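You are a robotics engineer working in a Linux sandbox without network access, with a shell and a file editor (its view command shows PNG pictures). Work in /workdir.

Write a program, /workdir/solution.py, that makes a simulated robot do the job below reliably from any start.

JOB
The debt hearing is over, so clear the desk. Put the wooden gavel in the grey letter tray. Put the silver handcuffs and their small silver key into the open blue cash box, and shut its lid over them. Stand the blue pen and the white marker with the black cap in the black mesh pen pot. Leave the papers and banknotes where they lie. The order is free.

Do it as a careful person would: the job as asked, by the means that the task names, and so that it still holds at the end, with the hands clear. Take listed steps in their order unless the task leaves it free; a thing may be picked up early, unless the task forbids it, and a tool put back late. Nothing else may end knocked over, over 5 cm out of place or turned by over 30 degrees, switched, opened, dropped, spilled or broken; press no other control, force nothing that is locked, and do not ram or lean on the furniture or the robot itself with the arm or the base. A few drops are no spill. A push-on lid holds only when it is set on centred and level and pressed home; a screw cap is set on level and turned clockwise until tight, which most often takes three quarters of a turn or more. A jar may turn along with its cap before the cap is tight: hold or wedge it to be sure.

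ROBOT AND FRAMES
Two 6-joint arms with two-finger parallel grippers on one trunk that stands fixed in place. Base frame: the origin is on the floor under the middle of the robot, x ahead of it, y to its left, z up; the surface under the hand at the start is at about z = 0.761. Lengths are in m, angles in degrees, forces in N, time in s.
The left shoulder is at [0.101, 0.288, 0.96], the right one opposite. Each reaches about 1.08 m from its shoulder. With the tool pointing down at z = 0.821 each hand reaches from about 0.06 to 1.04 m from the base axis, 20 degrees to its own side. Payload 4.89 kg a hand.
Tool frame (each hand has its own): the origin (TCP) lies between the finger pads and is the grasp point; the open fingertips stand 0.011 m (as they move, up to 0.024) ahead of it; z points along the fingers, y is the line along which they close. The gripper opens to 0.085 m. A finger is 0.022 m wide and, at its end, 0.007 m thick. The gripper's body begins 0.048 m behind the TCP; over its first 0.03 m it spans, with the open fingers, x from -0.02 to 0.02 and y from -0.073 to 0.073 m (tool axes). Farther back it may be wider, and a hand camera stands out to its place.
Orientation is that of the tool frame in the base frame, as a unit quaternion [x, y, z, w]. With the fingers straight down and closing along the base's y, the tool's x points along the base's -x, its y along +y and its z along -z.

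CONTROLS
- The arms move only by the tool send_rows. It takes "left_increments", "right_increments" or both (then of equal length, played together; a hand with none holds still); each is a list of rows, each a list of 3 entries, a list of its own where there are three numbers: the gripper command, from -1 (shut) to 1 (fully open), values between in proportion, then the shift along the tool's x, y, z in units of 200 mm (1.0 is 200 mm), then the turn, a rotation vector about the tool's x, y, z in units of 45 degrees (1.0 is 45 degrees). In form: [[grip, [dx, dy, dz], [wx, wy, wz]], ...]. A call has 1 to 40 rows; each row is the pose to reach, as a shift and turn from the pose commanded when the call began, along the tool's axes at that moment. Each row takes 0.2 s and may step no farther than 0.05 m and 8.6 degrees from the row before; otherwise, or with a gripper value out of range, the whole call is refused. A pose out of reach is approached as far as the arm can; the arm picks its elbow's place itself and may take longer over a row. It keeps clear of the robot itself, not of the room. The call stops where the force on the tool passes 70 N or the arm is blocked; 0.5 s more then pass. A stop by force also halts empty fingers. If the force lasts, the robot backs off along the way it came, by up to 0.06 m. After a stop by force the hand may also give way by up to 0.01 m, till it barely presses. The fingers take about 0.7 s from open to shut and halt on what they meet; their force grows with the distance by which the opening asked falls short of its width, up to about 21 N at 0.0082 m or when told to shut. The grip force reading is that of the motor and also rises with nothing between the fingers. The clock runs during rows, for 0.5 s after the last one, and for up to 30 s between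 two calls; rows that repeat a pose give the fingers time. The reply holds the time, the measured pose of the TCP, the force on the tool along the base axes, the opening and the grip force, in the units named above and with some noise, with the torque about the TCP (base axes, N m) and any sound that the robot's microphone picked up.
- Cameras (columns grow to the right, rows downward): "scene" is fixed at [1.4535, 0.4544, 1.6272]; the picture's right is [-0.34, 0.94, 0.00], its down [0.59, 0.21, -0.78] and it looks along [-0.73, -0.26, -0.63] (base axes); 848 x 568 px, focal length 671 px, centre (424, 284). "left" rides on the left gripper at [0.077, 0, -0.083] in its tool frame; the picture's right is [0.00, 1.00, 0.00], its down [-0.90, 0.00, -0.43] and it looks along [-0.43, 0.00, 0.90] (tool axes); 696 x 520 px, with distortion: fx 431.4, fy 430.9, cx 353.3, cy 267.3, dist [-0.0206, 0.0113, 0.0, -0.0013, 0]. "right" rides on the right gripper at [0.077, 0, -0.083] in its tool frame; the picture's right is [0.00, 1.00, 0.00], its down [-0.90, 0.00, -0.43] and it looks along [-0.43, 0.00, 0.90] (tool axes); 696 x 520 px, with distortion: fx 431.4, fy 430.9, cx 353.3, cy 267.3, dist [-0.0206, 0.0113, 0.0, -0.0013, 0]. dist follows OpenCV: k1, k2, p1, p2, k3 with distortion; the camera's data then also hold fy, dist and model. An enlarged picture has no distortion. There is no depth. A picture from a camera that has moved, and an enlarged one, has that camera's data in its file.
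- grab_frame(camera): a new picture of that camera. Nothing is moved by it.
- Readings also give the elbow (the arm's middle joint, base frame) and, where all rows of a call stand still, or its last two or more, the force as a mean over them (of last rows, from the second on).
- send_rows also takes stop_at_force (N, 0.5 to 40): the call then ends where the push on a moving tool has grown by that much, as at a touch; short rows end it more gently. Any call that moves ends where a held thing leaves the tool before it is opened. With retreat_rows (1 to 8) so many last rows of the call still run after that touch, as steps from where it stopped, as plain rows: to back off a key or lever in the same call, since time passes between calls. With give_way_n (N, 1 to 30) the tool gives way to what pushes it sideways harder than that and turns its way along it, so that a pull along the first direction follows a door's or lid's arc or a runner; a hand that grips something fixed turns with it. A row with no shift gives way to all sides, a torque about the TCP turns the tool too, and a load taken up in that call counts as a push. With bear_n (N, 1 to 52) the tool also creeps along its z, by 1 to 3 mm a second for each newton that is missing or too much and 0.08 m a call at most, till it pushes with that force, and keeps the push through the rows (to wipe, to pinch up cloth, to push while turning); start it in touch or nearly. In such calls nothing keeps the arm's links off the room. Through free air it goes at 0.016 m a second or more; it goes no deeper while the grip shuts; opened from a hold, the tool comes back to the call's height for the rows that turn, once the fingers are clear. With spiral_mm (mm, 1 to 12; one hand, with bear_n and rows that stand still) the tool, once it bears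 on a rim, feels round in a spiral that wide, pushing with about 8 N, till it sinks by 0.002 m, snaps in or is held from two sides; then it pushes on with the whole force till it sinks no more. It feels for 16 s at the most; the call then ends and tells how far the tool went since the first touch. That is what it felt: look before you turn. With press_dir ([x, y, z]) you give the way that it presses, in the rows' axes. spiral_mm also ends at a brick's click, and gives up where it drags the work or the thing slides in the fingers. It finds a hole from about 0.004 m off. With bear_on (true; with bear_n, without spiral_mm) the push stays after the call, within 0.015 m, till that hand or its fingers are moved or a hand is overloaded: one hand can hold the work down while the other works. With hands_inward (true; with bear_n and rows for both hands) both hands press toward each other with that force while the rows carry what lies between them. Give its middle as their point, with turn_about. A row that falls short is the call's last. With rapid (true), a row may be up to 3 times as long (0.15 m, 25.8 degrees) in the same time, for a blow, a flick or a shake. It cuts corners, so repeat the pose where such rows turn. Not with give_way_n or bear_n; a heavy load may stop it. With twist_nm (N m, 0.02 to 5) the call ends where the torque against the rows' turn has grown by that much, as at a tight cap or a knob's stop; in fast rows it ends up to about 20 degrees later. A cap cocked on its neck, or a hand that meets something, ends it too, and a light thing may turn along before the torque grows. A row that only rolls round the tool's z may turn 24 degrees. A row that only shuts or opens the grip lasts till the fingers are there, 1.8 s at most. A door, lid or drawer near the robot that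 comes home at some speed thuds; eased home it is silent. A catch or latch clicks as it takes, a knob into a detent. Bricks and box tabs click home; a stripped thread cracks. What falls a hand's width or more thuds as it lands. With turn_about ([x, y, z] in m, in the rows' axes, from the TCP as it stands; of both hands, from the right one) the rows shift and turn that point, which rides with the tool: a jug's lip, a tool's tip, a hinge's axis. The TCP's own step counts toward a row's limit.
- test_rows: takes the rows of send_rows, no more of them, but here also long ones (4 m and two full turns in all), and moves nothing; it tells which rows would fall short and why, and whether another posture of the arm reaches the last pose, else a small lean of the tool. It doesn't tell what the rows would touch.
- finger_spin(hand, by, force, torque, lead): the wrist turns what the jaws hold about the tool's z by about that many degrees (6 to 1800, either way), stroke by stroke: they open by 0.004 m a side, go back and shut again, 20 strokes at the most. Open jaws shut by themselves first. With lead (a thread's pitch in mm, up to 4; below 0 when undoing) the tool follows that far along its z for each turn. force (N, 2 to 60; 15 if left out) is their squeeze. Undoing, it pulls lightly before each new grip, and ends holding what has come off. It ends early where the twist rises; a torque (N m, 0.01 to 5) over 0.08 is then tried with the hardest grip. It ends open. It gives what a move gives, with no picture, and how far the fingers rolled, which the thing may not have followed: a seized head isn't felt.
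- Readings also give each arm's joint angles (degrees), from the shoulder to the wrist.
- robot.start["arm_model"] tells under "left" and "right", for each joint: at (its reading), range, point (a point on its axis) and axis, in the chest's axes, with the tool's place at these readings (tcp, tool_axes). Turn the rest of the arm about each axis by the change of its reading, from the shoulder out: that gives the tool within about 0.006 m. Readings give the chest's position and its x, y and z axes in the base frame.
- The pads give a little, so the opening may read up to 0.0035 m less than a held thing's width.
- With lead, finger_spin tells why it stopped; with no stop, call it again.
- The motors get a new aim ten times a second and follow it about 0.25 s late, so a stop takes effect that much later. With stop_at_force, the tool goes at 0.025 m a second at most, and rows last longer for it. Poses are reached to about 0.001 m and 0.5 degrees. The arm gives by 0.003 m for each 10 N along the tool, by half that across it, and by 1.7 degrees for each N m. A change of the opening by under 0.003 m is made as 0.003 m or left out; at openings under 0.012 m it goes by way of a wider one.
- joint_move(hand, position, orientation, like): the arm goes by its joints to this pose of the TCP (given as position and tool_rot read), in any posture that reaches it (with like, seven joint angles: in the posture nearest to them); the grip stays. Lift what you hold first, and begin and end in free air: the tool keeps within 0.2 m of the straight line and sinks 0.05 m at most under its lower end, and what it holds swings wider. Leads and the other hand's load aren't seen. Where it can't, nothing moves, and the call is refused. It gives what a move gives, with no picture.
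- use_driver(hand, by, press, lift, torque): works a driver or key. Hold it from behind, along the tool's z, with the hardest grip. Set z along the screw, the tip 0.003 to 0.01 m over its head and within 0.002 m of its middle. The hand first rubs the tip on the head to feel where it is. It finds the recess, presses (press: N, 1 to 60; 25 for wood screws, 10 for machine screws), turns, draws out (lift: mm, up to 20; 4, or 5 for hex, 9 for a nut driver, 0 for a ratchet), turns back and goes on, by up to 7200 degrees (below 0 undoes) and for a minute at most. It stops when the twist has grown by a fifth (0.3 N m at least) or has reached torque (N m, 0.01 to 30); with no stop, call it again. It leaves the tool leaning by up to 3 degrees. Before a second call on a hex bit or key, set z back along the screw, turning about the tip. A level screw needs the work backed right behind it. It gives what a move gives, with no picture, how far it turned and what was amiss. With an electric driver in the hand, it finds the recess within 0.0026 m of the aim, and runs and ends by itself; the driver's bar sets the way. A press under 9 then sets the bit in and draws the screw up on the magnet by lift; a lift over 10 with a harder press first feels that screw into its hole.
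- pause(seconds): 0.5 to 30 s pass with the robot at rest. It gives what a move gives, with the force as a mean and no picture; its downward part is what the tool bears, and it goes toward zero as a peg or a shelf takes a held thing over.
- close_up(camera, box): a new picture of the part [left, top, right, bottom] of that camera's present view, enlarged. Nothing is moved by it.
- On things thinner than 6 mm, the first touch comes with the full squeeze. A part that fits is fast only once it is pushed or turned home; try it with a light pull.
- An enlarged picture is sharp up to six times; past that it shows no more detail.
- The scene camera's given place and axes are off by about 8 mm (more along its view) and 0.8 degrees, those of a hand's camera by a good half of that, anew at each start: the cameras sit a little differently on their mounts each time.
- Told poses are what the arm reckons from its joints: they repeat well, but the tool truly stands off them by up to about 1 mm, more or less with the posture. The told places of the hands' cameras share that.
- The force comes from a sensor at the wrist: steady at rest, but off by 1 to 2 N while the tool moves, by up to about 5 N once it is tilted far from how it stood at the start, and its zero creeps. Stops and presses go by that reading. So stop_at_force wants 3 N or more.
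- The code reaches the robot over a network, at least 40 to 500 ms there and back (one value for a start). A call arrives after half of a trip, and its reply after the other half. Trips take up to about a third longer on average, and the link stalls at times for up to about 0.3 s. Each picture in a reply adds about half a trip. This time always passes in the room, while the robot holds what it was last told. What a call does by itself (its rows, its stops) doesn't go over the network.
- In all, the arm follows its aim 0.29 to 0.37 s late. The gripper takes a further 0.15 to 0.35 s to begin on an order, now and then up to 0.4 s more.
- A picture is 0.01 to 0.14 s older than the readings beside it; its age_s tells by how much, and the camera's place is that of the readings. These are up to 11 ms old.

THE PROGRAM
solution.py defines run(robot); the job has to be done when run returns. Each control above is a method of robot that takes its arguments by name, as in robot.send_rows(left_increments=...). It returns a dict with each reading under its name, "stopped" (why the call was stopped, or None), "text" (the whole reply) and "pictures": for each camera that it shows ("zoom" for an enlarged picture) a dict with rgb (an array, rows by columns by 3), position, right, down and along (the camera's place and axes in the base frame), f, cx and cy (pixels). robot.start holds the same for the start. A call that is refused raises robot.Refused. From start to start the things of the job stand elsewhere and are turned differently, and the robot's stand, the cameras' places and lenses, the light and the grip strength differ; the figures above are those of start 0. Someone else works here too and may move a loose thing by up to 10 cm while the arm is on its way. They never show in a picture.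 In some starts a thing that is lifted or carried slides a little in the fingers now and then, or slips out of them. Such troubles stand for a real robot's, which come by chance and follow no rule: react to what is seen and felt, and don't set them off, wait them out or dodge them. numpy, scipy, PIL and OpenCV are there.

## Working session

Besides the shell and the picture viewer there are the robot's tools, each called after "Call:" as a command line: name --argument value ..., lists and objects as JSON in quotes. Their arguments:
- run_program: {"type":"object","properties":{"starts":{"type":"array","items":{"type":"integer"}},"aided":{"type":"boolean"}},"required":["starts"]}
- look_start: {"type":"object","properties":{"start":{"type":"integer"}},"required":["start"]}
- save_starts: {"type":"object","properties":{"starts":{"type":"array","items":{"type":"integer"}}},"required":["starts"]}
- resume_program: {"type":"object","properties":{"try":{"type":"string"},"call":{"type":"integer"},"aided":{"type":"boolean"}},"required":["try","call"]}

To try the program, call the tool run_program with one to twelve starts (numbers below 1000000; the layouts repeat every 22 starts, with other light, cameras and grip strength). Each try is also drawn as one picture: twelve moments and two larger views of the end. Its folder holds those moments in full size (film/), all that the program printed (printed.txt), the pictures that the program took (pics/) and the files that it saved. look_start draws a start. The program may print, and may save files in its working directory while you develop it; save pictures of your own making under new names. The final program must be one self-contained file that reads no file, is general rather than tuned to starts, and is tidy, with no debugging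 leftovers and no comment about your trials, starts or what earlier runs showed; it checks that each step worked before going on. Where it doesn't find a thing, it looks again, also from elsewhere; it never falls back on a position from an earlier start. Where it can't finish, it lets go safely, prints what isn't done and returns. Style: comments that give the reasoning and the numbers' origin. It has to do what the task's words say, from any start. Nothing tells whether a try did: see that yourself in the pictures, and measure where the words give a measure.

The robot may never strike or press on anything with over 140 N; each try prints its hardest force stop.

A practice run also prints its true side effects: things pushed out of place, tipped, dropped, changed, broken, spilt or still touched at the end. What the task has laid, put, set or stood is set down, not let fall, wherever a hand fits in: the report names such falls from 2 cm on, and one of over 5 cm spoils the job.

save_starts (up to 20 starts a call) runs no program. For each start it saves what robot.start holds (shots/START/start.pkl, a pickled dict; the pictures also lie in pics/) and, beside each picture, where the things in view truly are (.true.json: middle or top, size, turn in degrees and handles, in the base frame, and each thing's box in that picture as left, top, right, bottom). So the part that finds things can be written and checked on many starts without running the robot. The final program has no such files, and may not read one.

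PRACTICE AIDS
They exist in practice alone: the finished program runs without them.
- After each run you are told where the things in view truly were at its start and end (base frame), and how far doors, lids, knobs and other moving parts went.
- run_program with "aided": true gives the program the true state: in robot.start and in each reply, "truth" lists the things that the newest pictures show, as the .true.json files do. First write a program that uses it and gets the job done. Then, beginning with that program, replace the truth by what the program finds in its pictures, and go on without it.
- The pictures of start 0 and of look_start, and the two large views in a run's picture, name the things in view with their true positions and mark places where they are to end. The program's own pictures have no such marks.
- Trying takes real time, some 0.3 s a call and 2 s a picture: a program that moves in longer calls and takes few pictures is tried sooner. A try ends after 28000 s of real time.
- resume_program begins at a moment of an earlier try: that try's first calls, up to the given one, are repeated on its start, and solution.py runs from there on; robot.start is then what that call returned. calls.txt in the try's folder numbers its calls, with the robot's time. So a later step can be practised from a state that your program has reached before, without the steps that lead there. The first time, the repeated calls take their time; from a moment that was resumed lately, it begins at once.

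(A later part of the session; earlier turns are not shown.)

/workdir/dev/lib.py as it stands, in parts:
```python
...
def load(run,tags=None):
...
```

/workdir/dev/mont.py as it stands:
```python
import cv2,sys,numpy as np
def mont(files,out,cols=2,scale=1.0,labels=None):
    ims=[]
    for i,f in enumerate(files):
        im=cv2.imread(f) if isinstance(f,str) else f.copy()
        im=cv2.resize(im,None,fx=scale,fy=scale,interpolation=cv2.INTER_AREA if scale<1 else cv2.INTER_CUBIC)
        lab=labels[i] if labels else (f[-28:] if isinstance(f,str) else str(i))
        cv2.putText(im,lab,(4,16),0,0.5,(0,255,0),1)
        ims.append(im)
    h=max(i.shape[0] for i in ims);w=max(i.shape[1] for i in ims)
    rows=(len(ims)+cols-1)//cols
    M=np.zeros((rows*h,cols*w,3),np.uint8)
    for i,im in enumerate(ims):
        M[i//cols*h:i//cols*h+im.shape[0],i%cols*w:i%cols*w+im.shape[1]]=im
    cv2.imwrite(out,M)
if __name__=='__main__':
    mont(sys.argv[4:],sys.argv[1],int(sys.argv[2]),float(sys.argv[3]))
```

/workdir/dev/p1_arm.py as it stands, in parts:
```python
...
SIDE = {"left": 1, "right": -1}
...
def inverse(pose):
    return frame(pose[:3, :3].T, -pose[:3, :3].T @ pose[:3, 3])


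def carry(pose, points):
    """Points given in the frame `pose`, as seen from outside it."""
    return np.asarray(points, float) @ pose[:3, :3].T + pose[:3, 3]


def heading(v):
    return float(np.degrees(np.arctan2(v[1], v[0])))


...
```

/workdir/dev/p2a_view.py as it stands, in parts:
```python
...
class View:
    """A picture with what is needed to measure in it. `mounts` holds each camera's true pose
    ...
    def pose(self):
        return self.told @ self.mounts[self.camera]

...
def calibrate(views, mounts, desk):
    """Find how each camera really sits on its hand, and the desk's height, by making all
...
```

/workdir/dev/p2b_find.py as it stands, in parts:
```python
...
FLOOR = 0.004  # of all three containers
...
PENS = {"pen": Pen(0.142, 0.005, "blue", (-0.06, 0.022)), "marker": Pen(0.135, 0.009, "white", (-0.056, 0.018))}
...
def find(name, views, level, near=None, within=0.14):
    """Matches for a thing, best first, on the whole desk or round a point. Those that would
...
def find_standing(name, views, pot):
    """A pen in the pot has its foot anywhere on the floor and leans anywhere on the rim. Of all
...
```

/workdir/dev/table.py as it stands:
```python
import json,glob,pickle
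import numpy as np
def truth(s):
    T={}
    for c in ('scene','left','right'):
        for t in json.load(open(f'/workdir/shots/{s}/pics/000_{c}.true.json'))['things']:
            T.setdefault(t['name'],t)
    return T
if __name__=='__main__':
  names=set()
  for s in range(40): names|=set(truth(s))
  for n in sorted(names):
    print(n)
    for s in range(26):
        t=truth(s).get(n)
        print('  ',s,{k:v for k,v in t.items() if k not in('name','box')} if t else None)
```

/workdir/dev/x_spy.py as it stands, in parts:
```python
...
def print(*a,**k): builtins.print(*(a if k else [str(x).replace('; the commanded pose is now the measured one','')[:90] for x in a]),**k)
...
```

```bash
cd /workdir; awk '{print}' runs/024_start3020/calls.txt | sed -n '250,665p' | cut -c1-70 | awk 'NR%1==0' | grep -v "grab_frame" | head -20; ls runs/024_start3020; cat dev/t_stand.py; cat dev/lib.py
```

```text
250 476.3 s send_rows
252 476.7 s test_rows
253 480.5 s send_rows
255 480.8 s test_rows
256 485.2 s send_rows
257 485.5 s test_rows
258 490.7 s send_rows
259 492.3 s send_rows
261 492.7 s test_rows
262 495.6 s send_rows
264 497.8 s send_rows
265 497.9 s test_rows
266 500.3 s send_rows
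268 501.6 s send_rows
269 503.8 s send_rows
270 505.7 s send_rows
271 506.7 s send_rows
272 508.3 s send_rows
273 510.1 s send_rows
274 511.4 s test_rows
calls.txt
film
film.png
pics
printed.txt
solution.py
from lib import *
def one(run):
    out=[]
    ns=[int(l.split()[0]) for l in open(run+'/trace.txt') if 'STANDING' in l]
    L,z=load(run,['marker','pen']); L=[l for l in L if 'view' in l]
    for n in ns:
        ls=[l for l in L if l['n']<=n][-2:]; V=[l['view'] for l in ls]; T=ls[-1]['truth']
        pot=find('pen pot',V,z,np.array(T['pen pot']['centre']),.02)[0].pose
        for name in PENS:
            t=time.time(); m=find_standing(name,V,pot); c=np.array(T[TN.get(name,name)]['centre']); present=c[2]>z+.04
            out.append((name,bool(present),round(m.score,2),round(np.linalg.norm(carry(m.pose,PENS[name].radius*Z)-c)*1000),run[-9:],n,time.time()-t))
    return out
if __name__=='__main__':
    from multiprocessing import Pool
    R=sum(Pool(2).map(one,sorted(sum((glob.glob('/workdir/runs/'+a) for a in sys.argv[1:]),[]))),[])
    for name in PENS:
        print(name,'present',[(r[2],r[3]) for r in sorted(R) if r[:2]==(name,True)][:30]); print('  absent',[(r[2],r[4][-1],r[5]) for r in sorted(R) if r[:2]==(name,False)][-12:])
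        print('  worst',[r[2:6] for r in sorted(R,key=lambda r:-r[3]) if r[:2]==(name,True)][:3])
    print(np.mean([r[-1] for r in R]))
import sys,glob,pickle,time,os
sys.path.insert(0,'/workdir/dev')
from mont import mont
for f in ('p1_arm','p2a_view','p2b_find','p3a_handling','p3b_job'):
    exec(compile(open(f'/workdir/dev/{f}.py').read(),f'/workdir/dev/{f}.py','exec'))
TN={'marker':'marker pen','key':'handcuff key','cuff':'handcuffs'}
def true_pose(T,n,desk):
    t=T[TN.get(n,n)] if n!='letter tray' or n in T else dict(T['tray'],centre=T['tray']['top'])
    P=shift(*t['centre'][:2],desk)@turn(Z,t['yaw']+(90 if 'tray' in n else 0))
    return P
def true_matches(P,n):
    return [Match(P@shift(.099,.021)@turn(Z,-79.4),1.2,0),Match(P@shift(-.011,.006)@turn(Z,-36.1),1.2,2)] if n=='handcuffs' else [Match(P,1.2,0)]
def load(run,tags=None):
    if not run.startswith('/'): run=sorted(glob.glob('/workdir/runs/'+run))[-1]
    L=[]; f=open(run+'/log.pkl','rb')
    m,z=pickle.load(open(run+'/cal.pkl','rb')) if os.path.exists(run+'/cal.pkl') else ({h:np.eye(4) for h in SIDE},.761)
    while True:
        try: l=pickle.load(f)
        except EOFError: break
        if tags and not any(l['tag'].startswith(t) for t in tags): continue
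        l['pic']['rgb']=cv2.imdecode(l['pic']['rgb'],1)
        if l['hand'] in SIDE:
            h=l['hand']; l['view']=View(h,l['pic'],m,min(l['read'][h+'_gripper_width'],.085))
            l['tool']=frame(Rotation.from_quat(l['read'][h+'_tool_rot']).as_matrix(),l['read'][h+'_position'])
        L.append(l)
    return L,z
```

```bash
cd /workdir/runs/024_start3020; ls pics/*.png | sed 's/pics\///' | tr '\n' ' '; echo; cat pics/090_*.json; echo; grep grab_frame calls.txt | awk '{printf "%d:%s(%s) ", NR, $1, $2}'; cat ../../dev/t_check.py
```

```text
000_left.png 000_right.png 000_scene.png 007_left.png 011_left.png 014_left.png 018_left.png 021_left.png 028_right.png 032_right.png 035_right.png 039_right.png 042_right.png 049_left.png 052_left.png 057_scene.png 058_left.png 067_scene.png 080_right.png 083_right.png 087_right.png 095_scene.png 096_left.png 110_left.png 113_left.png 117_scene.png 118_left.png 128_scene.png 137_left.png 141_left.png 144_left.png 147_left.png 152_scene.png 153_left.png 163_scene.png 173_left.png 176_left.png 179_left.png 184_scene.png 199_left.png 203_left.png 209_right.png 212_right.png 217_scene.png 218_right.png 231_scene.png 243_left.png 246_left.png 249_left.png 252_left.png 256_left.png 262_right.png 265_right.png 269_scene.png 270_right.png 282_left.png 286_left.png 292_right.png 295_right.png 299_scene.png 308_scene.png 319_left.png 322_left.png 325_left.png 328_left.png 331_left.png 334_left.png 337_left.png 341_left.png 344_left.png 347_left.png 350_left.png 353_left.png 356_left.png 359_left.png 362_left.png 366_left.png 369_left.png 372_left.png 375_left.png 378_left.png 381_left.png 384_left.png 387_left.png 390_left.png 397_right.png 400_right.png 403_right.png 406_right.png 409_right.png 412_right.png 415_right.png 422_left.png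 425_left.png 430_right.png 433_right.png 438_left.png 442_left.png 447_right.png 450_right.png 453_right.png 456_right.png 459_right.png 462_right.png 465_right.png 468_right.png 474_left.png 477_left.png 483_right.png 486_right.png 492_left.png 496_left.png 501_right.png 504_right.png 509_left.png 512_left.png 517_right.png 520_right.png 524_right.png 528_right.png 531_right.png 534_right.png 537_right.png 540_right.png 543_right.png 549_left.png 552_left.png 559_right.png 562_right.png 565_right.png 568_right.png 571_right.png 575_right.png 578_right.png 581_right.png 587_left.png 590_left.png 595_right.png 598_right.png 609_left.png 612_left.png 618_right.png 621_right.png 624_right.png 627_right.png 630_right.png 633_right.png 638_left.png 641_left.png 644_left.png 648_left.png 651_left.png 656_right.png 659_right.png 662_right.png 665_right.png 668_right.png 674_left.png 677_left.png 681_left.png 684_left.png 687_left.png 691_left.png 694_left.png 697_left.png 700_left.png 703_left.png 706_left.png 709_left.png 

1:6(7.7) 2:9(11.1) 3:12(13.6) 4:15(17.8) 5:18(21.1) 6:24(29.4) 7:27(32.8) 8:30(35.4) 9:33(39.6) 10:36(42.9) 11:41(82.3) 12:44(85.7) 13:48(91.6) 14:49(92.1) 15:56(107.2) 16:66(132.8) 17:69(136.7) 18:72(140.1) 19:79(156.7) 20:80(157.2) 21:92(175.2) 22:95(177.7) 23:99(181.9) 24:100(182.4) 25:109(200.6) 26:117(217.4) 27:120(223.9) 28:123(227.5) 29:126(235.2) 30:130(244.7) 31:131(245.2) 32:140(268.8) 33:149(289.1) 34:152(292.9) 35:155(296.4) 36:159(304.0) 37:173(337.8) 38:176(341.1) 39:182(354.9) 40:185(358.5) 41:189(363.3) 42:190(363.6) 43:202(387.2) 44:213(415.6) 45:216(420.6) 46:219(423.2) 47:222(429.2) 48:225(432.6) 49:231(444.7) 50:234(448.3) 51:238(453.4) 52:239(453.7) 53:251(476.4) 54:254(480.6) 55:260(492.4) 56:263(495.7) 57:267(500.4) 58:276(519.9) 59:286(547.9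) 60:289(551.2) 61:292(555.9) 62:295(562.0) 63:298(566.5) 64:301(571.9) 65:304(575.0) 66:307(578.5) 67:310(581.8) 68:313(585.4) 69:316(591.1) 70:319(595.0) 71:322(599.8) 72:325(603.3) 73:328(608.6) 74:331(612.5) 75:334(615.7) 76:337(619.4) 77:340(622.9) 78:343(625.7) 79:346(629.2) 80:349(631.8) 81:352(636.0) 82:355(639.3) 83:361(648.2) 84:364(651.7) 85:367(654.2) 86:370(658.4) 87:373(661.7) 88:376(669.1) 89:379(672.7) 90:385(684.9) 91:388(688.3) 92:393(697.6) 93:396(701.2) 94:401(711.2) 95:404(715.8) 96:409(726.7) 97:412(730.1) 98:415(735.0) 99:418(738.3) 100:421(741.8) 101:424(745.0) 102:427(748.7) 103:430(752.2) 104:435(761.6) 105:438(765.0) 106:444(776.5) 107:447(779.7) 108:453(793.5) 109:456(798.1) 110:461(808.7) 111:464(811.8) 112:469(820.6) 113:472(824.8) 114:477(834.7) 115:480(838.1) 116:483(841.6) 117:487(848.9) 118:490(852.6) 119:493(856.0) 120:496(859.7) 121:499(863.2) 122:502(866.5) 123:508(879.4) 124:511(884.1) 125:517(897.5) 126:520(899.6) 127:523(904.5) 128:526(907.8) 129:529(911.6) 130:533(919.6) 131:536(923.3) 132:539(928.1) 133:544(938.0) 134:547(941.5) 135:552(950.9) 136:555(954.5) 137:565(989.4) 138:568(994.2) 139:574(1006.5) 140:577(1009.9) 141:580(1013.2) 142:583(1016.6) 143:586(1020.1) 144:589(1025.1) 145:594(1033.2) 146:597(1036.6) 147:600(1039.1) 148:603(1043.4) 149:606(1046.6) 150:611(1054.6) 151:614(1058.0) 152:617(1060.5) 153:620(1064.8) 154:623(1068.0) 155:629(1092.4) 156:632(1096.0) 157:635(1099.2) 158:638(1102.7) 159:641(1106.2) 160:645(1112.8) 161:648(1116.9) 162:651(1119.6) 163:654(1123.9) 164:657(1129.7) 165:660(1133.3) 166:663(1138.4) """t_check.py RUNGLOB: the box's contents in the last two hand pictures that show it open -> m1.png"""
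from lib import *
import json
from table import truth
ims,labs=[],[]
for d in sorted(glob.glob('/workdir/runs/'+sys.argv[1])):
    s=int(d.split('start')[1]); c=np.array(truth(s%22)['cash box']['centre']); got=0
    for f in sorted(glob.glob(d+'/pics/*t.json'),key=lambda f:-int(os.path.basename(f).split('_')[0])):
        p=json.load(open(f)); p['rgb']=cv2.imread(f[:-4]+'png')[...,::-1].copy(); cam=f[:-5].split('_')[-1]
        if (warmth(p['rgb'].astype(np.float32))<-.15).mean()<.04: continue
        v=View(cam,p,{cam:np.eye(4)},0); M=find('cash box',[v],.76,c,.14)
        if not got:
            if not M or M[0].score<1.08: continue
            B=M[0].pose
        x,y=np.meshgrid(np.arange(-.15,.15,.001),np.arange(.105,-.105,-.001))
        px=v.project(carry(B,np.dstack([x,y,0*x+.006]))).astype(np.float32)
        im=cv2.remap(v.rgb,px[...,0],px[...,1],cv2.INTER_CUBIC); im=(255*(im/255)**.7).astype(np.uint8)
        ims.append(im[...,::-1]); labs.append('%d %s'%(s,os.path.basename(f)[:5])); got+=1
        if got==2: break
mont(ims,'/workdir/dev/m1.png',4,1,labs)cat: 'pics/090_*.json': No such file or directory
```

```bash
cd /workdir/runs/024_start3020/pics; python ../../../dev/mont.py /workdir/dev/m1.png 4 0.55 319_left.png 322_left.png 325_left.png 328_left.png 331_left.png 334_left.png 337_left.png 341_left.png 344_left.png 347_left.png 350_left.png 353_left.png 356_left.png 359_left.png 362_left.png 366_left.png; sed -n '555,566p' ../calls.txt
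```

```text
555 954.5 s grab_frame
556 955.4 s test_rows
557 959.8 s send_rows
558 959.9 s test_rows
559 968.5 s send_rows
560 973.3 s send_rows
561 981.7 s send_rows
562 983.5 s send_rows
563 983.7 s test_rows
564 989.3 s send_rows
565 989.4 s grab_frame
566 989.7 s test_rows
```

View /workdir/dev/m1.png

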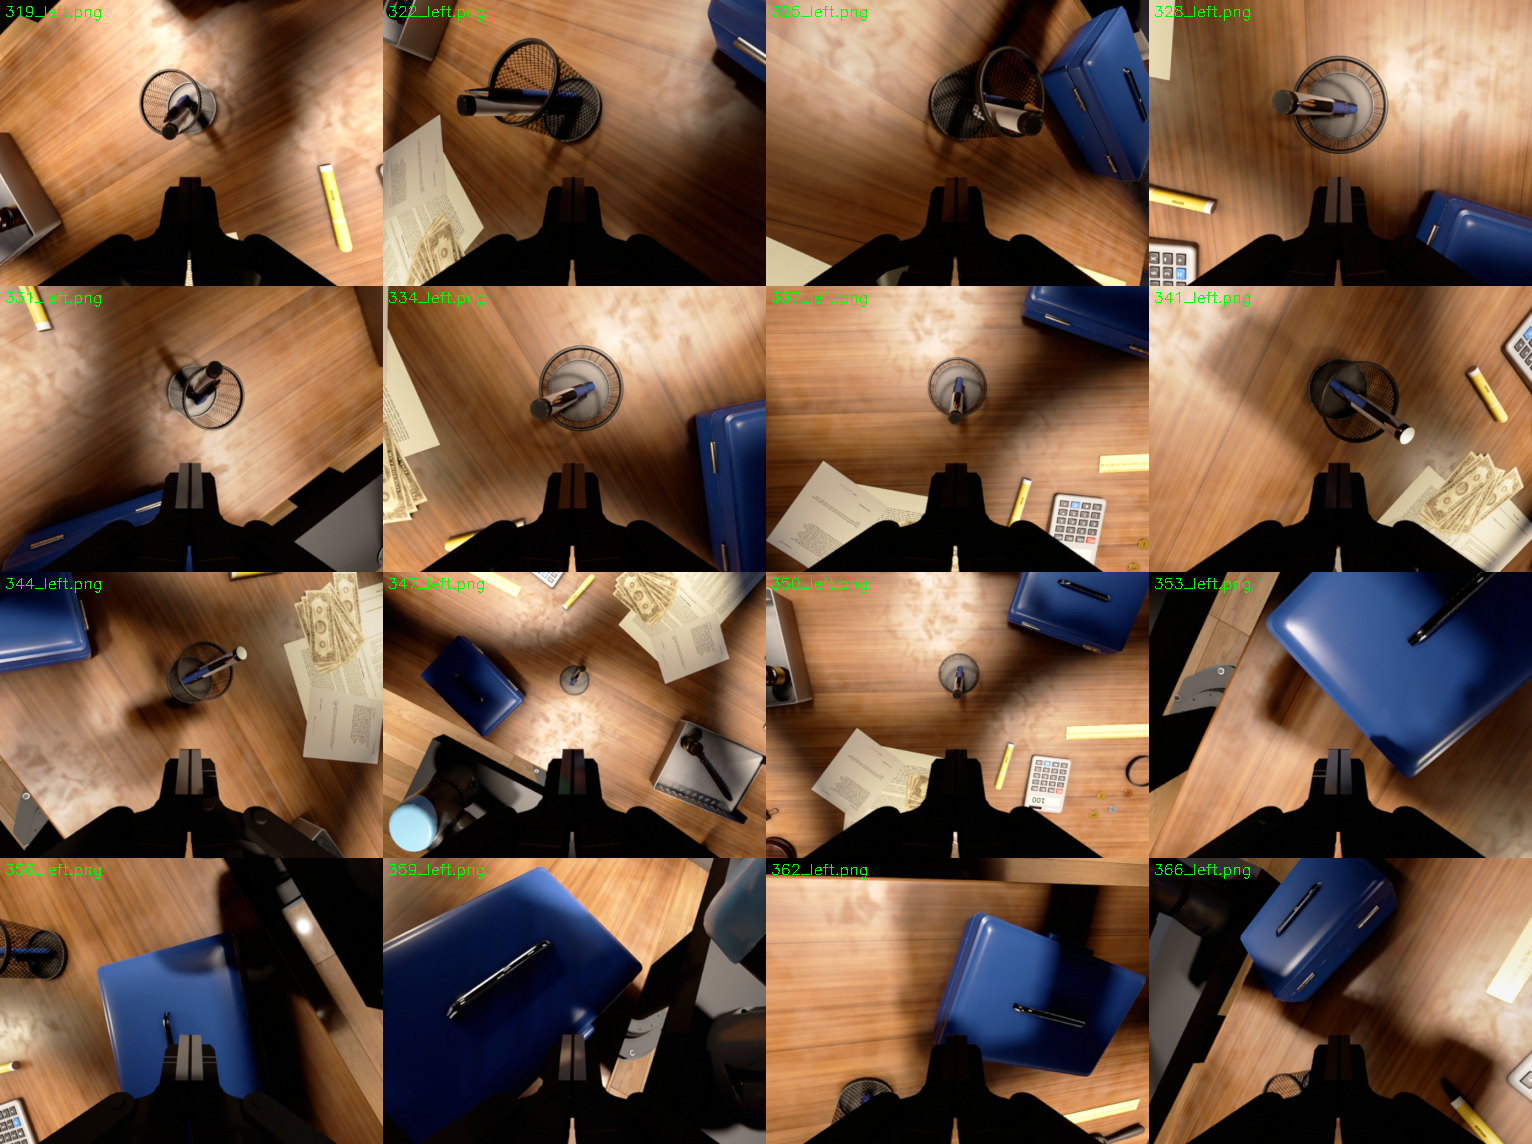

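```bash
cd /workdir/runs/024_start3020/pics; python ../../../dev/mont.py /workdir/dev/m1.png 4 0.55 422_left.png 425_left.png 430_right.png 433_right.png 447_right.png 450_right.png 587_left.png 590_left.png 595_right.png 598_right.png 618_right.png 621_right.png
cd /workdir/dev; cat > t_3020.py <<'E'
from lib import *
import json
d='/workdir/runs/024_start3020/pics/'
m={c:np.eye(4) for c in (*SIDE,'scene')}
def V(n,op=0):
    f=glob.glob(d+'%03d_*t.json'%n)[0]; p=json.load(open(f)); p['rgb']=cv2.imread(f[:-4]+'png')[...,::-1].copy(); cam=f[:-5].split('_')[-1]
    return View(cam,p,m,op)
vs=[V(n) for n in (7,11,14,18,21,28,32,35,39,42)]
z=calibrate(vs,m,.761); print(z)
pot=find('pen pot',[V(319),V(322)],z,V(328).pose[:3,3],.2)[0]; print(pot.score,pot.pose[:3,3])
for ns in ((319,322,325),(322,325,328),(325,328,331),(319,),(322,),(325,),(328,),(331,),(334,337,341)):
    print(ns,[round(find_standing(n,[V(k) for k in ns],pot.pose).score,2) for n in PENS])
for ns in ((430,433),(447,450),(595,598)):
    v=[V(k) for k in ns]; c=v[0].pose[:3,3]+v[0].pose[:3,2]*.25
    M=find('pen',v,z+FLOOR,c,.2); print(ns,[(round(x.score,2),x.pose[:2,3].round(3),round(heading(x.pose[:,0]))) for x in M[:3]])
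T=find('letter tray',vs,z)[0]; print(T.pose[:3,3],heading(T.pose[:,0]), carry(inverse(T.pose),M[0].pose[:3,3]))
E
python t_3020.py
```

```text
0.7603740748659338
1.2606270656518435 [0.53435534 0.256614   0.76037407]
(319, 322, 325) [np.float64(1.23), np.float64(0.71)]
(322, 325, 328) [np.float64(1.06), np.float64(0.78)]
(325, 328, 331) [np.float64(0.74), np.float64(0.61)]
(319,) [np.float64(0.92), np.float64(1.41)]
(322,) [np.float64(2.25), np.float64(1.57)]
(325,) [np.float64(1.42), np.float64(0.92)]
(328,) [np.float64(2.33), np.float64(1.75)]
(331,) [np.float64(1.08), np.float64(1.75)]
(334, 337, 341) [np.float64(1.91), np.float64(0.94)]
(430, 433) [(np.float64(1.17), array([ 0.495, -0.33 ]), 68), (np.float64(1.1), array([ 0.504, -0.308]), 68), (np.float64(1.07), array([ 0.484, -0.36 ]), -111)]
(447, 450) [(np.float64(0.89), array([ 0.497, -0.322]), 69), (np.float64(0.83), array([ 0.402, -0.378]), 95), (np.float64(0.69), array([ 0.482, -0.358]), -112)]
(595, 598) [(np.float64(1.12), array([ 0.508, -0.298]), 69), (np.float64(1.09), array([ 0.5  , -0.321]), 65), (np.float64(1.08), array([ 0.509, -0.292]), 65)]
[ 0.50150066 -0.26733305  0.76037407] 96.91318378741987 [-0.03108295 -0.00300433  0.004     ]
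```

View /workdir/dev/m1.png

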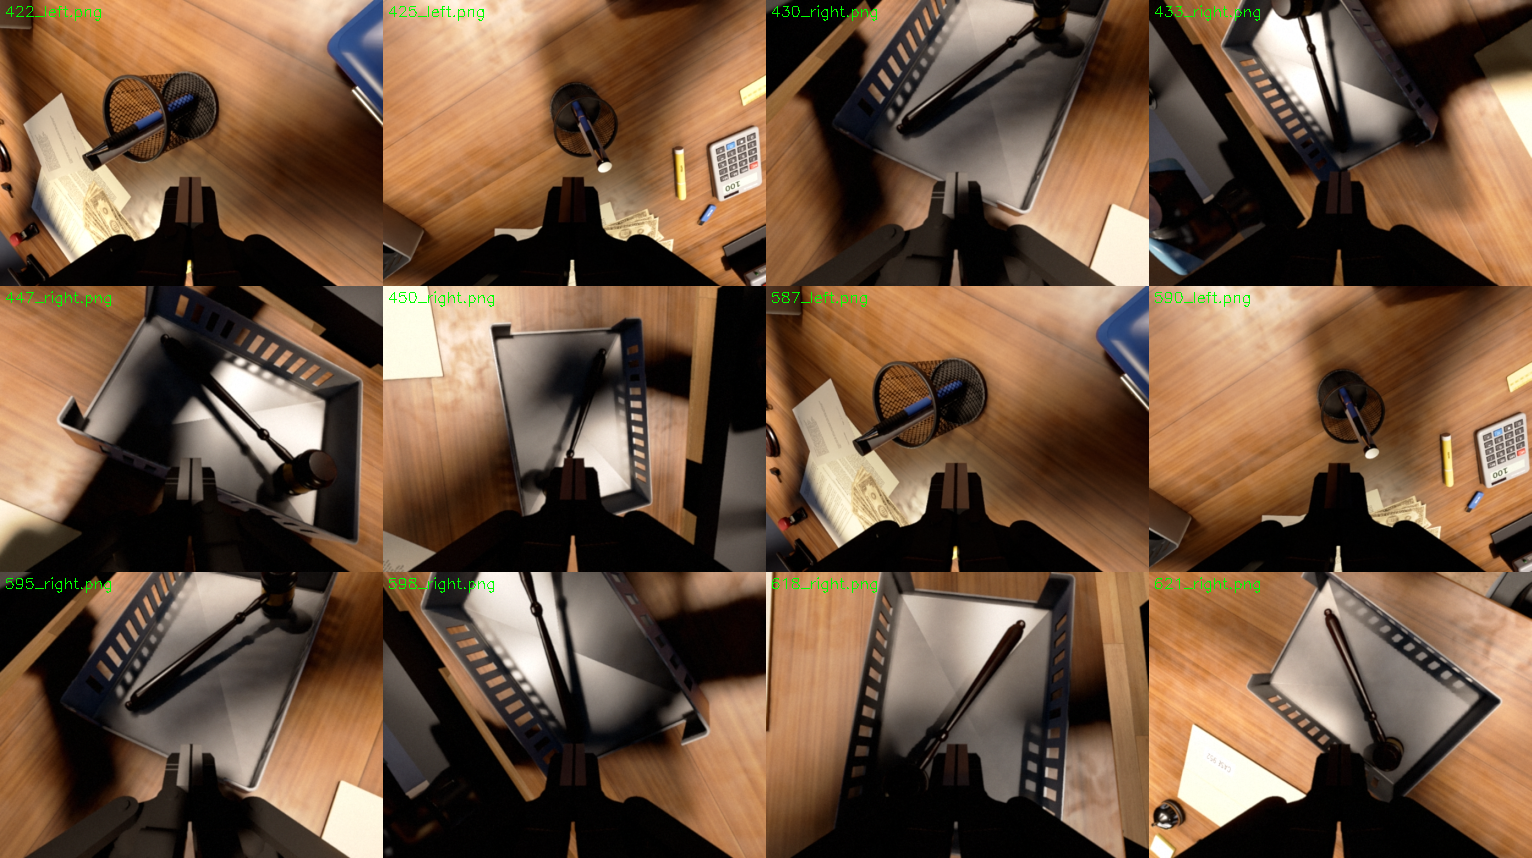

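```bash
cd /workdir/dev; ls; ls /workdir/runs/*/log.pkl | wc -l; ls /workdir/runs/*/log.pkl | sed 's/.*runs\///; s/\/log.pkl//' | tr '\n' ' '; nproc; df -h /workdir | tail -1
```

```text
cuffs_ortho.png
dry0.txt
dry1.txt
ed.py
ev.sh
explore1.py
lib.py
m1.png
m2.png
m3.png
mk.sh
mont.py
old
p1_arm.py
p2a_view.py
p2b_find.py
p3a_handling.py
p3b_job.py
show.py
showlog.py
t_3020.py
t_at.py
t_cal.py
t_check.py
t_crop.py
t_dbg.py
t_dry.py
t_find.py
t_inbox.py
t_key.py
t_key2.py
t_lid.py
t_lid2.py
t_mix.py
t_moved.py
t_ortho.py
t_patch.py
t_plan.py
t_pot.py
t_slips.py
t_slips2.py
t_stand.py
t_stand2.py
t_stand3.py
t_stuck.py
t_take.py
t_wall.py
t_why.py
table.py
tr.sh
x10.py
x2.py
x3.py
x4.py
x5.py
x6.py
x7.py
x8.py
x9.py
x_aided.py
x_common.py
x_spy.py
96
003_start1 004_start21 005_start21 006_start10 006_start13 006_start14 006_start15 006_start17 006_start19 006_start20 006_start22 006_start3 006_start5 006_start8 006_start9 007_start4 008_start4 009_start12 009_start4 010_start10 010_start12 011_start1 011_start16 011_start2 012_start110 012_start111 012_start112 012_start115 012_start118 012_start123 012_start128 012_start130 013_start115 013_start128 014_start110 014_start112 014_start115 014_start128 014_start16 015_start0 015_start2 015_start5 015_start6 016_start19 016_start2 016_start4 017_start45 017_start47 017_start51 017_start52 017_start53 017_start55 017_start56 017_start57 017_start59 017_start60 018_start220 018_start224 018_start230 018_start234 018_start237 018_start238 018_start239 018_start240 018_start241 018_start47 019_start1010 019_start1012 019_start1013 019_start1014 019_start1016 019_start1017 019_start1018 019_start1020 019_start1023 019_start1025 019_start1028 019_start1030 020_start1015 020_start1019 020_start1021 020_start1022 020_start1024 020_start1027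 020_start1029 020_start1031 022_start1022 022_start1029 022_start1031 022_start2000 023_start2000 023_start2003 023_start2006 023_start2008 023_start2010 023_start2014 2
/dev/vda        252G   11G   71G  14% /
```

```bash
cd /workdir/dev; cat p3a_handling.py; cat x_spy.py
```

```text
# ---------------------------------------------------------------------------
# How each thing is taken and where it is set down
# ---------------------------------------------------------------------------

HOMES = {"gavel": "letter tray", "key": "cash box", "handcuffs": "cash box", "pen": "pen pot", "marker": "pen pot"}
CONTAINERS = ("cash box", "letter tray", "pen pot")

# pose: the tool in the thing's frame. opening: the fingers' gap on the way down.
# width: what the gap reads when the thing is held.
Grip = collections.namedtuple("Grip", "pose opening width cost")
# way: the thing's poses, in the container's frame, from outside it down to where it rests.
Berth = collections.namedtuple("Berth", "way cost")
# load: balls round the carried thing, in its own frame. laying: its way down onto the bare desk.
Handling = collections.namedtuple("Handling", "load grips berths laying", defaults=[[shift(z=0.08), np.eye(4)]])

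FINGER_HALF_WIDTH = 0.011
HOVER = 0.045  # from here the camera sees the gripping place just past the fingertips
FLIPS = (0, 180)  # the camera may be on either side
LID_GAP = 0.07  # between the fingers, with 2 cm to spare on each side of the lid


def pinch(x, pitch, flip, opening=0.01):
    """A grip across a thing's length with the fingers' lowest corner on the desk at x,
    and the hand leaning toward +x by `pitch`."""
    return (shift(x) @ turn(Y, pitch) @ shift(-np.sign(pitch) * FINGER_HALF_WIDTH) @ turn(Z, flip)
            @ DOWN @ shift(z=-tip_reach(opening)))


def key_handling():
    """The fingers ride up over the thin ring and bit, and are as wide as the bare shaft is
    long, so they take the shaft with one corner only. That hold is under 2 mm deep; the key
    is therefore brought over the box's wall as low as can be."""
    grips = [Grip(pinch(x, pitch, flip), 0.02, 0.0036, abs(pitch) / 60)
             for x, pitch in ((-0.003, 22), (-0.005, 38), (-0.01, -24), (-0.008, -38)) for flip in FLIPS]
    walls = [shift(x, -BOX_HALF[1]) @ turn(Z, 90) for x in (-0.06, 0, 0.06)]
    walls += [shift(0, -0.02) @ turn(Z, end) @ shift(-BOX_HALF[0]) for end in FLIPS]
    berths = []
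    for wall, yaw in itertools.product(walls, range(0, 360, 30)):
        inside = 0.008 + max(0.021 * abs(np.cos(np.radians(yaw))), 0.012)
        steps = [(-0.05, BOX_RIM + 0.005), (inside, BOX_RIM + 0.005), (0.055, 0.025), (0.055, FLOOR)]
        berths.append(Berth([wall @ shift(x, 0, z) @ turn(Z, yaw) for x, z in steps], 0))
    return Handling(np.array([(x, 0, 0.009, 0.009) for x in (-0.012, 0.012)]), grips, berths)


def chain_arc(cuff):
    """Where the chain's upper end goes, in a cuff's frame, to raise that cuff about its far
    rim with the chain plumb. Any other way drags it, and with it the papers that it lies on."""
    return [(cuff.eye + cuff.length * (np.cos(angle) - 1), 0, CHAIN + cuff.length * np.sin(angle))
            for angle in np.radians([0, 30, 55, 75, 90])]


def cuff_grip(cuff, along, pitch, roll, flip):
    wall = (shift(*cuff.cheek[:2], 0.0125 * abs(np.sin(np.radians(roll)))) @ turn(Z, cuff.face * (along - 90))
            @ shift(cuff.cheek[2] - 0.006) @ turn(Z, 90 * cuff.face))
    return Grip(wall @ turn(X, roll) @ pinch(0.008 * np.sign(pitch), pitch, flip), 0.022, 0.011,
                abs(along - 10) / 40 + (16 + np.hypot(pitch, roll) / 5 if pitch or roll else 0))


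def cuff_handling(cuff, other):
    """One cuff is taken by its cheek, with a finger inside the ring and well away from the
    release lever. It stays level; the other one hangs below its eye and is laid down first.
    Only upright fingers grip the whole height of the cheek, so the hand leans no more than
    reach demands, and never away from the eye: that way the load twists the cuff out."""
    leans = [(0, 0), (12, 0), (22, 0), (0, -10), (0, 10), (0, -18), (0, 18), (12, -10), (12, 10)]
    grips = [cuff_grip(cuff, along, *lean, flip) for along in (-18, 10, 34) for lean in leans for flip in FLIPS]

    def laying(landing, eye, yaw):
        """The held cuff's poses from where the hanging one lands, at x = `landing`, to its rest."""
        eyes = [*carry(shift(landing + other.length - other.eye), chain_arc(other)[::-1]), (*eye, 0.03), (*eye, 0)]
        return [shift(*point) @ turn(Z, yaw) @ shift(-cuff.eye) for point in eyes]

    # Stretched out they are longer than the box, so the held cuff is folded back beside the chain.
    berths = []
    tilts = [(X, 0), (X, 15), (X, -15), (Y, 15), (Y, -15)]  # for a hand at full stretch or close to the lid
    for end, yaw, tilt in itertools.product(FLIPS, range(-90, 91, 30), tilts):
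        eye = (0.076, 0.038 * np.sin(np.radians(yaw)))
        way = [shift(0, -0.005, FLOOR + abs(tilt[1]) / 1500) @ turn(Z, end) @ pose @ turn(*tilt)
               for pose in laying(-0.07, eye, yaw)]
        above = shift(z=BOX_RIM + 0.035) @ way[0]
        berths += [Berth([shift(*outward) @ above, above, *way], abs(abs(yaw) - 70) / 120 + abs(tilt[1]) / 12)
                   for outward in (-0.13 * Y, carry(turn(Z, end), -0.1 * X))]
    load = [(0, 0, 0.034, 0.034), (cuff.eye, 0, -0.05, 0.015), (cuff.eye, 0, 0.01 - CHAIN - other.length, 0.04)]
    way = laying(-0.11, (other.length + CHAIN - 0.1, 0), 180)  # on the desk there is room to stretch them out
    return Handling(np.array(load), grips, berths, [shift(z=0.07) @ way[0], *way])


def gavel_handling(upright):
    """Taken by the sloping handle, just before or behind its bead, where it balances; the
    fingertips pass its axis by 12 mm. It lies so far out that the hand has to lean.
    Along the tray's diagonal it has 3 cm to spare on every side."""
    slope = heading((0.1, handle_height(0, upright) - handle_height(0.1, upright)))
    rolls = [roll for roll in (0, -14, 14, -28, 28, -40, 40) if upright or abs(roll) < 20]
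    grips = [Grip(shift(x, 0, handle_height(x, upright)) @ turn(Y, slope) @ turn(X, roll) @ turn(Y, pitch - slope)
                  @ turn(Z, flip) @ DOWN @ shift(z=(0.012 if upright else 0.007) - tip_reach(0.01)),
                  0.036, 0.012, (pitch ** 2 + 2 * roll ** 2) / 2000)
             for x, pitch in ((-0.034, -20), (-0.034, 0), (-0.071, 10), (-0.071, 25), (-0.071, 40))
             for roll in rolls for flip in FLIPS]
    berths = [Berth([shift(z=z) @ turn(Z, yaw + end) for z in (TRAY_RIM + 0.025, FLOOR)], (28 - abs(yaw)) / 20)
              for yaw in (-28, -14, 0, 14, 28) for end in FLIPS]
    handle = [(x, 0, handle_height(x, upright), 0.012) for x in np.linspace(-0.08, 0.13, 9)]
    return Handling(np.array([(GAVEL_HEAD, 0, 0.035, 0.036), *handle]), grips, berths)


def pen_handling(length, radius):
    """Taken near one end with the fingers slanting toward the other, the foot, so that the
    hand leans only moderately when the pen stands. It is set down already leaning, as it
    will stay, and its foot passes the rim near the middle of the pot. The other slants
    are for fetching it out of a tight spot."""
    grips = [Grip(turn(Z, end) @ pinch(0.026 - length / 2, -pitch, flip), 2 * radius + 0.014, 2 * radius,
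                  abs(pitch - 28) / 40 + 16 * (pitch < 15))
             for end in FLIPS for pitch in (15, 28, 42, 0, -20) for flip in FLIPS]
    berths = []
    for way, lean, aside in itertools.product(range(0, 360, 30), (8, 18), (-0.02, 0, 0.02)):
        attitude = turn(Y, 90 - lean) @ shift(-length / 2, 0, -radius)
        foot = np.tan(np.radians(lean)) * (POT_RIM - FLOOR) / 2
        feet = [(0, aside / 2, POT_RIM + 0.04), (0, aside / 2, POT_RIM - 0.005),
                (foot / 3, aside, 0.7 * POT_RIM), (foot, aside, FLOOR)]
        berths.append(Berth([turn(Z, way) @ shift(*place) @ attitude for place in feet],
                            (18 - lean) / 10 + abs(aside) * 20))
    load = np.linspace((radius - length / 2, 0, radius, radius), (length / 2 - radius, 0, radius, radius), 12)
    return Handling(load, grips, berths)


# As in SHAPES, one entry for each way that a thing can lie.
HANDLING = {"gavel": [gavel_handling(upright) for upright in (True, False)],
            "key": [key_handling()],
            "handcuffs": [cuff_handling(cuff, other) for cuff, other in zip(CUFFS, CUFFS[::-1])],
            **{name: [pen_handling(pen.length, pen.radius)] for name, pen in PENS.items()}}


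def presses(name, form):
    """Costs and tool poses, in a thing's frame, that aim the shut fingertips at the desk under
    either end of it. Close to a wall a part of their width has to do. On a pen they stand crosswise."""
    spins = (-90, 90) if name in PENS else range(0, 360, 30)
    leans = [(0, 0), (-25, 0), (25, 0)] + [(0, -9), (0, 9)] * (name in PENS)
    for end, spin, (roll, pitch), aside in itertools.product((1, -2), spins, leans, np.linspace(-0.008, 0.008, 5)):
        edge = shift(*HANDLING[name][form].load[end, :2]) @ turn(Z, spin) @ turn(X, roll) @ turn(Y, pitch)
        yield (abs(roll + pitch) / 20 + abs(aside) / 0.003,
               edge @ shift(aside, 0.007 * np.sign(roll)) @ DOWN @ shift(z=-tip_reach(0)))


def block(pose, half_x, half_y, height):
    return pose @ shift(z=height / 2), np.array([half_x, half_y, height / 2])


def lid_block(box, angle):
    return block(box @ HINGE @ turn(X, -angle) @ shift(0, -LID_REACH / 2), BOX_HALF[0], LID_REACH / 2, LID_THICKNESS)


def blocks_of(name, pose):
    """The room that a thing takes up, unless it is as low as the desk's other clutter."""
    def walls(half_x, half_y, height):
        return [wall for side in (-1, 1) for wall in (block(pose @ shift(side * half_x), 0.002, half_y, height),
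                                                      block(pose @ shift(0, side * half_y), half_x, 0.002, height))]

    if name == "cash box":
        return {name: walls(*BOX_HALF, BOX_RIM), "lid": [lid_block(pose, LID_OPEN)]}
    if name == "letter tray":
        return {name: walls(*TRAY_HALF, TRAY_RIM)}
    if name == "pen pot":
        return {name: [block(pose @ turn(Z, yaw) @ shift(POT_RADIUS - 0.002), 0.002, 0.016, POT_RIM)
                       for yaw in range(0, 360, 45)]}
    if name == "gavel":
        return {name: [block(pose @ shift(GAVEL_HEAD), 0.023, 0.033, 0.07),
                       block(pose @ shift(0.02), 0.12, 0.01, 0.035)]}
    if name in PENS:
        length, radius = PENS[name][:2]
        return {name: [block(pose, length / 2, radius, 2 * radius)]}
    return {}


# along: where on the lid's edge the fingers are. first and tilt: the hand's lean toward the box's
# front at the start and at the end. slant: its lean along the edge, which is less to the camera's side.
LidGrip = collections.namedtuple("LidGrip", "along first tilt slant flip")
LID_GRIPS = [LidGrip(along, first, tilt, slant, flip)
             for along in (-0.09, -0.04, 0.04, 0.09) for first in (90 - LID_OPEN, 8) for tilt in (55, 45, 35)
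             for flip, side in zip(FLIPS, (1, -1)) for slant in side * np.array([-20, 0, 20, 40])]
LID_ANGLES = np.linspace(LID_OPEN, 8, 25)


def lid_path(box, grip):
    """Tool poses, one for each of LID_ANGLES, with the open fingers astride the lid's front edge.

    First the hand swings with the lid. Past upright the lid sinks onto the lower finger;
    from there the hand keeps its tilt and lets it down until that finger just clears the rim.
    """
    path = []
    for angle in LID_ANGLES:
        edge = carry(box @ HINGE @ turn(X, -angle), (grip.along, -LID_REACH, 0))
        axes = (box @ turn(X, np.clip(90 - angle, grip.first, grip.tilt)))[:3, :3]
        # The edge's distance from the lower finger, and from that finger's tip.
        play = np.interp(angle, (60, LID_OPEN), (0, (LID_GAP - LID_THICKNESS) / 2))
        depth = np.interp(angle, (10, 60), (0.015, 0.024))
        path.append(frame(axes, edge) @ shift(0, LID_GAP / 2 - play, -depth)
                    @ pinch(0, grip.slant, grip.flip, LID_GAP))
    return path


import pickle,time,traceback,builtins
def print(*a,**k): builtins.print(*(a if k else [str(x).replace('; the commanded pose is now the measured one','')[:90] for x in a]),**k)
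TN={'marker':'marker pen','key':'handcuff key'}
def true_pose(T,n,desk):
    t=T[TN.get(n,n)] if n!='letter tray' or n in T else dict(T['tray'],centre=T['tray']['top'])
    P=shift(*t['centre'][:2],desk)@turn(Z,t['yaw']+(90 if 'tray' in n else 0))
    return P
class Spy:
    """wraps the robot: logs every call and picture"""
    def __init__(s,r):
        s.r=r; s.start=r.start; s.Refused=r.Refused; s.truth={}; s.n=0; s.f=open('log.pkl','wb'); s.t=open('trace.txt','w'); s.tag='start'; s.last=r.start; s.keep(r.start)
    def say(s,*a): print(s.n,s.tag,*a,file=s.t,flush=True)
    def keep(s,rep):
        now={t['name']:t for t in rep.get('truth') or []}
        for k,t in now.items():
            o=s.truth.get(k)
            if o and 'centre' in t and np.linalg.norm(np.subtract(o['centre'],t["centre"]))>(.0015 if k in CONTAINERS else .004): s.say('  truth',k,t['centre'],t.get('yaw'),t.get('tilt'),t.get('now',''))
        s.truth.update(now)
        for cam,p in (rep.get('pictures') or {}).items():
            q=dict(p); q['rgb']=cv2.imencode('.png',p['rgb'])[1]
            pickle.dump(dict(n=s.n,tag=s.tag,hand=cam,pic=q,read={k:v for k,v in s.last.items() if k not in('pictures','truth')},truth=dict(s.truth),now=now),s.f); s.f.flush()
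    def __getattr__(s,name):
        def call(**k):
            rep=getattr(s.r,name)(**k); s.n+=1
            if 'left_position' in rep: s.last=rep
            if name=='send_rows':
                h='left' if 'left_increments' in k else 'right'
                s.say(h[0],'t%.0f'%rep['time_s'],np.round(rep[h+'_position'],4).tolist(),'w',rep[h+'_gripper_width'],'F',rep[h+'_ft_force'],k.get('stop_at_force',''),rep['stopped'] or '',rep.get('heard') or '')
            if name=='test_rows' and 'fall short' in rep['text']: s.say('TEST',rep['text'][:300].replace('\n',' '))
            s.keep(rep); return rep
        return call

def brief(m): return '(%.3f %.3f y%.0f s%.2f f%d)'%(*m.pose[:2,3],heading(m.pose[:,0]),m.score,m.form)
_find,_score_at,_standing=find,score_at,find_standing
def find(name,views,level,near=None,within=0.14):
    t=time.process_time(); M=_find(name,views,level,near,within)
    tr=SPY.truth.get(TN.get(name,name),{})
    SPY.say('FIND',name,views[0].camera[0],len(views),*map(brief,M[:4 if name=='handcuffs' else 2]),'true',tr.get('centre'),tr.get('yaw'),'%.1fs'%(time.process_time()-t)); return M
def score_at(name,m,views):
    v=_score_at(name,m,views); SPY.say('SCORE',name,views[0].camera[0],round(v,2)); return v
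def find_standing(name,views,pot):
    m=_standing(name,views,pot); SPY.say('STANDING',name,brief(m),SPY.truth.get(TN.get(name,name),{}).get('centre')); return m
class Logged(Job):
    def persist(s,subject,step,*a):
        s.robot.tag=subject
        def logged(*a):
            try: return step(*a)
            except (Setback,s.robot.Refused) as e:
                s.robot.say('SETBACK',str(e)[:150],'/'.join(f.name for f in traceback.extract_tb(e.__traceback__)[1:])); raise
        r=super().persist(subject,logged,*a)
        if subject=='survey': pickle.dump((s.mounts,s.room.desk),open('cal.pkl','wb')); s.robot.say('DESK',s.room.desk)
        s.robot.say('RESULT',r); return r
    def take(s,h):
        s.robot.say('TAKE',h.name,h.hand,brief(h.match),'lean %.0f'%lean_of(h.tool),np.round(h.grip.pose[:3,3],3),'z %.4f'%h.tool[2,3]); super().take(h)
    def set_down(s,h,way):
        s.robot.say('SET',np.round((way[-1]@h.in_hand)[:3,3],4),'lean %.0f'%lean_of(way[-1]@h.in_hand)); super().set_down(h,way)
    def swing_lid(s):
        T=s.robot.truth
        if T: s.robot.say('INBOX',*[(k[:9],np.round(carry(inverse(s.place('cash box')),T[k]['centre']),3).tolist()) for k in ('handcuffs','right cuff','handcuff key') if k in T])
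        super().swing_lid()
    def lay_aside(s,h): s.robot.say('ASIDE'); super().lay_aside(h)
    def draw_clear(s,n): s.robot.say('DRAW'); super().draw_clear(n)
def run(robot):
    global SPY
    SPY=Spy(robot); undone=Logged(SPY).work()
    print('undone',undone,'t',SPY.last['time_s'],'calls',SPY.n)
```

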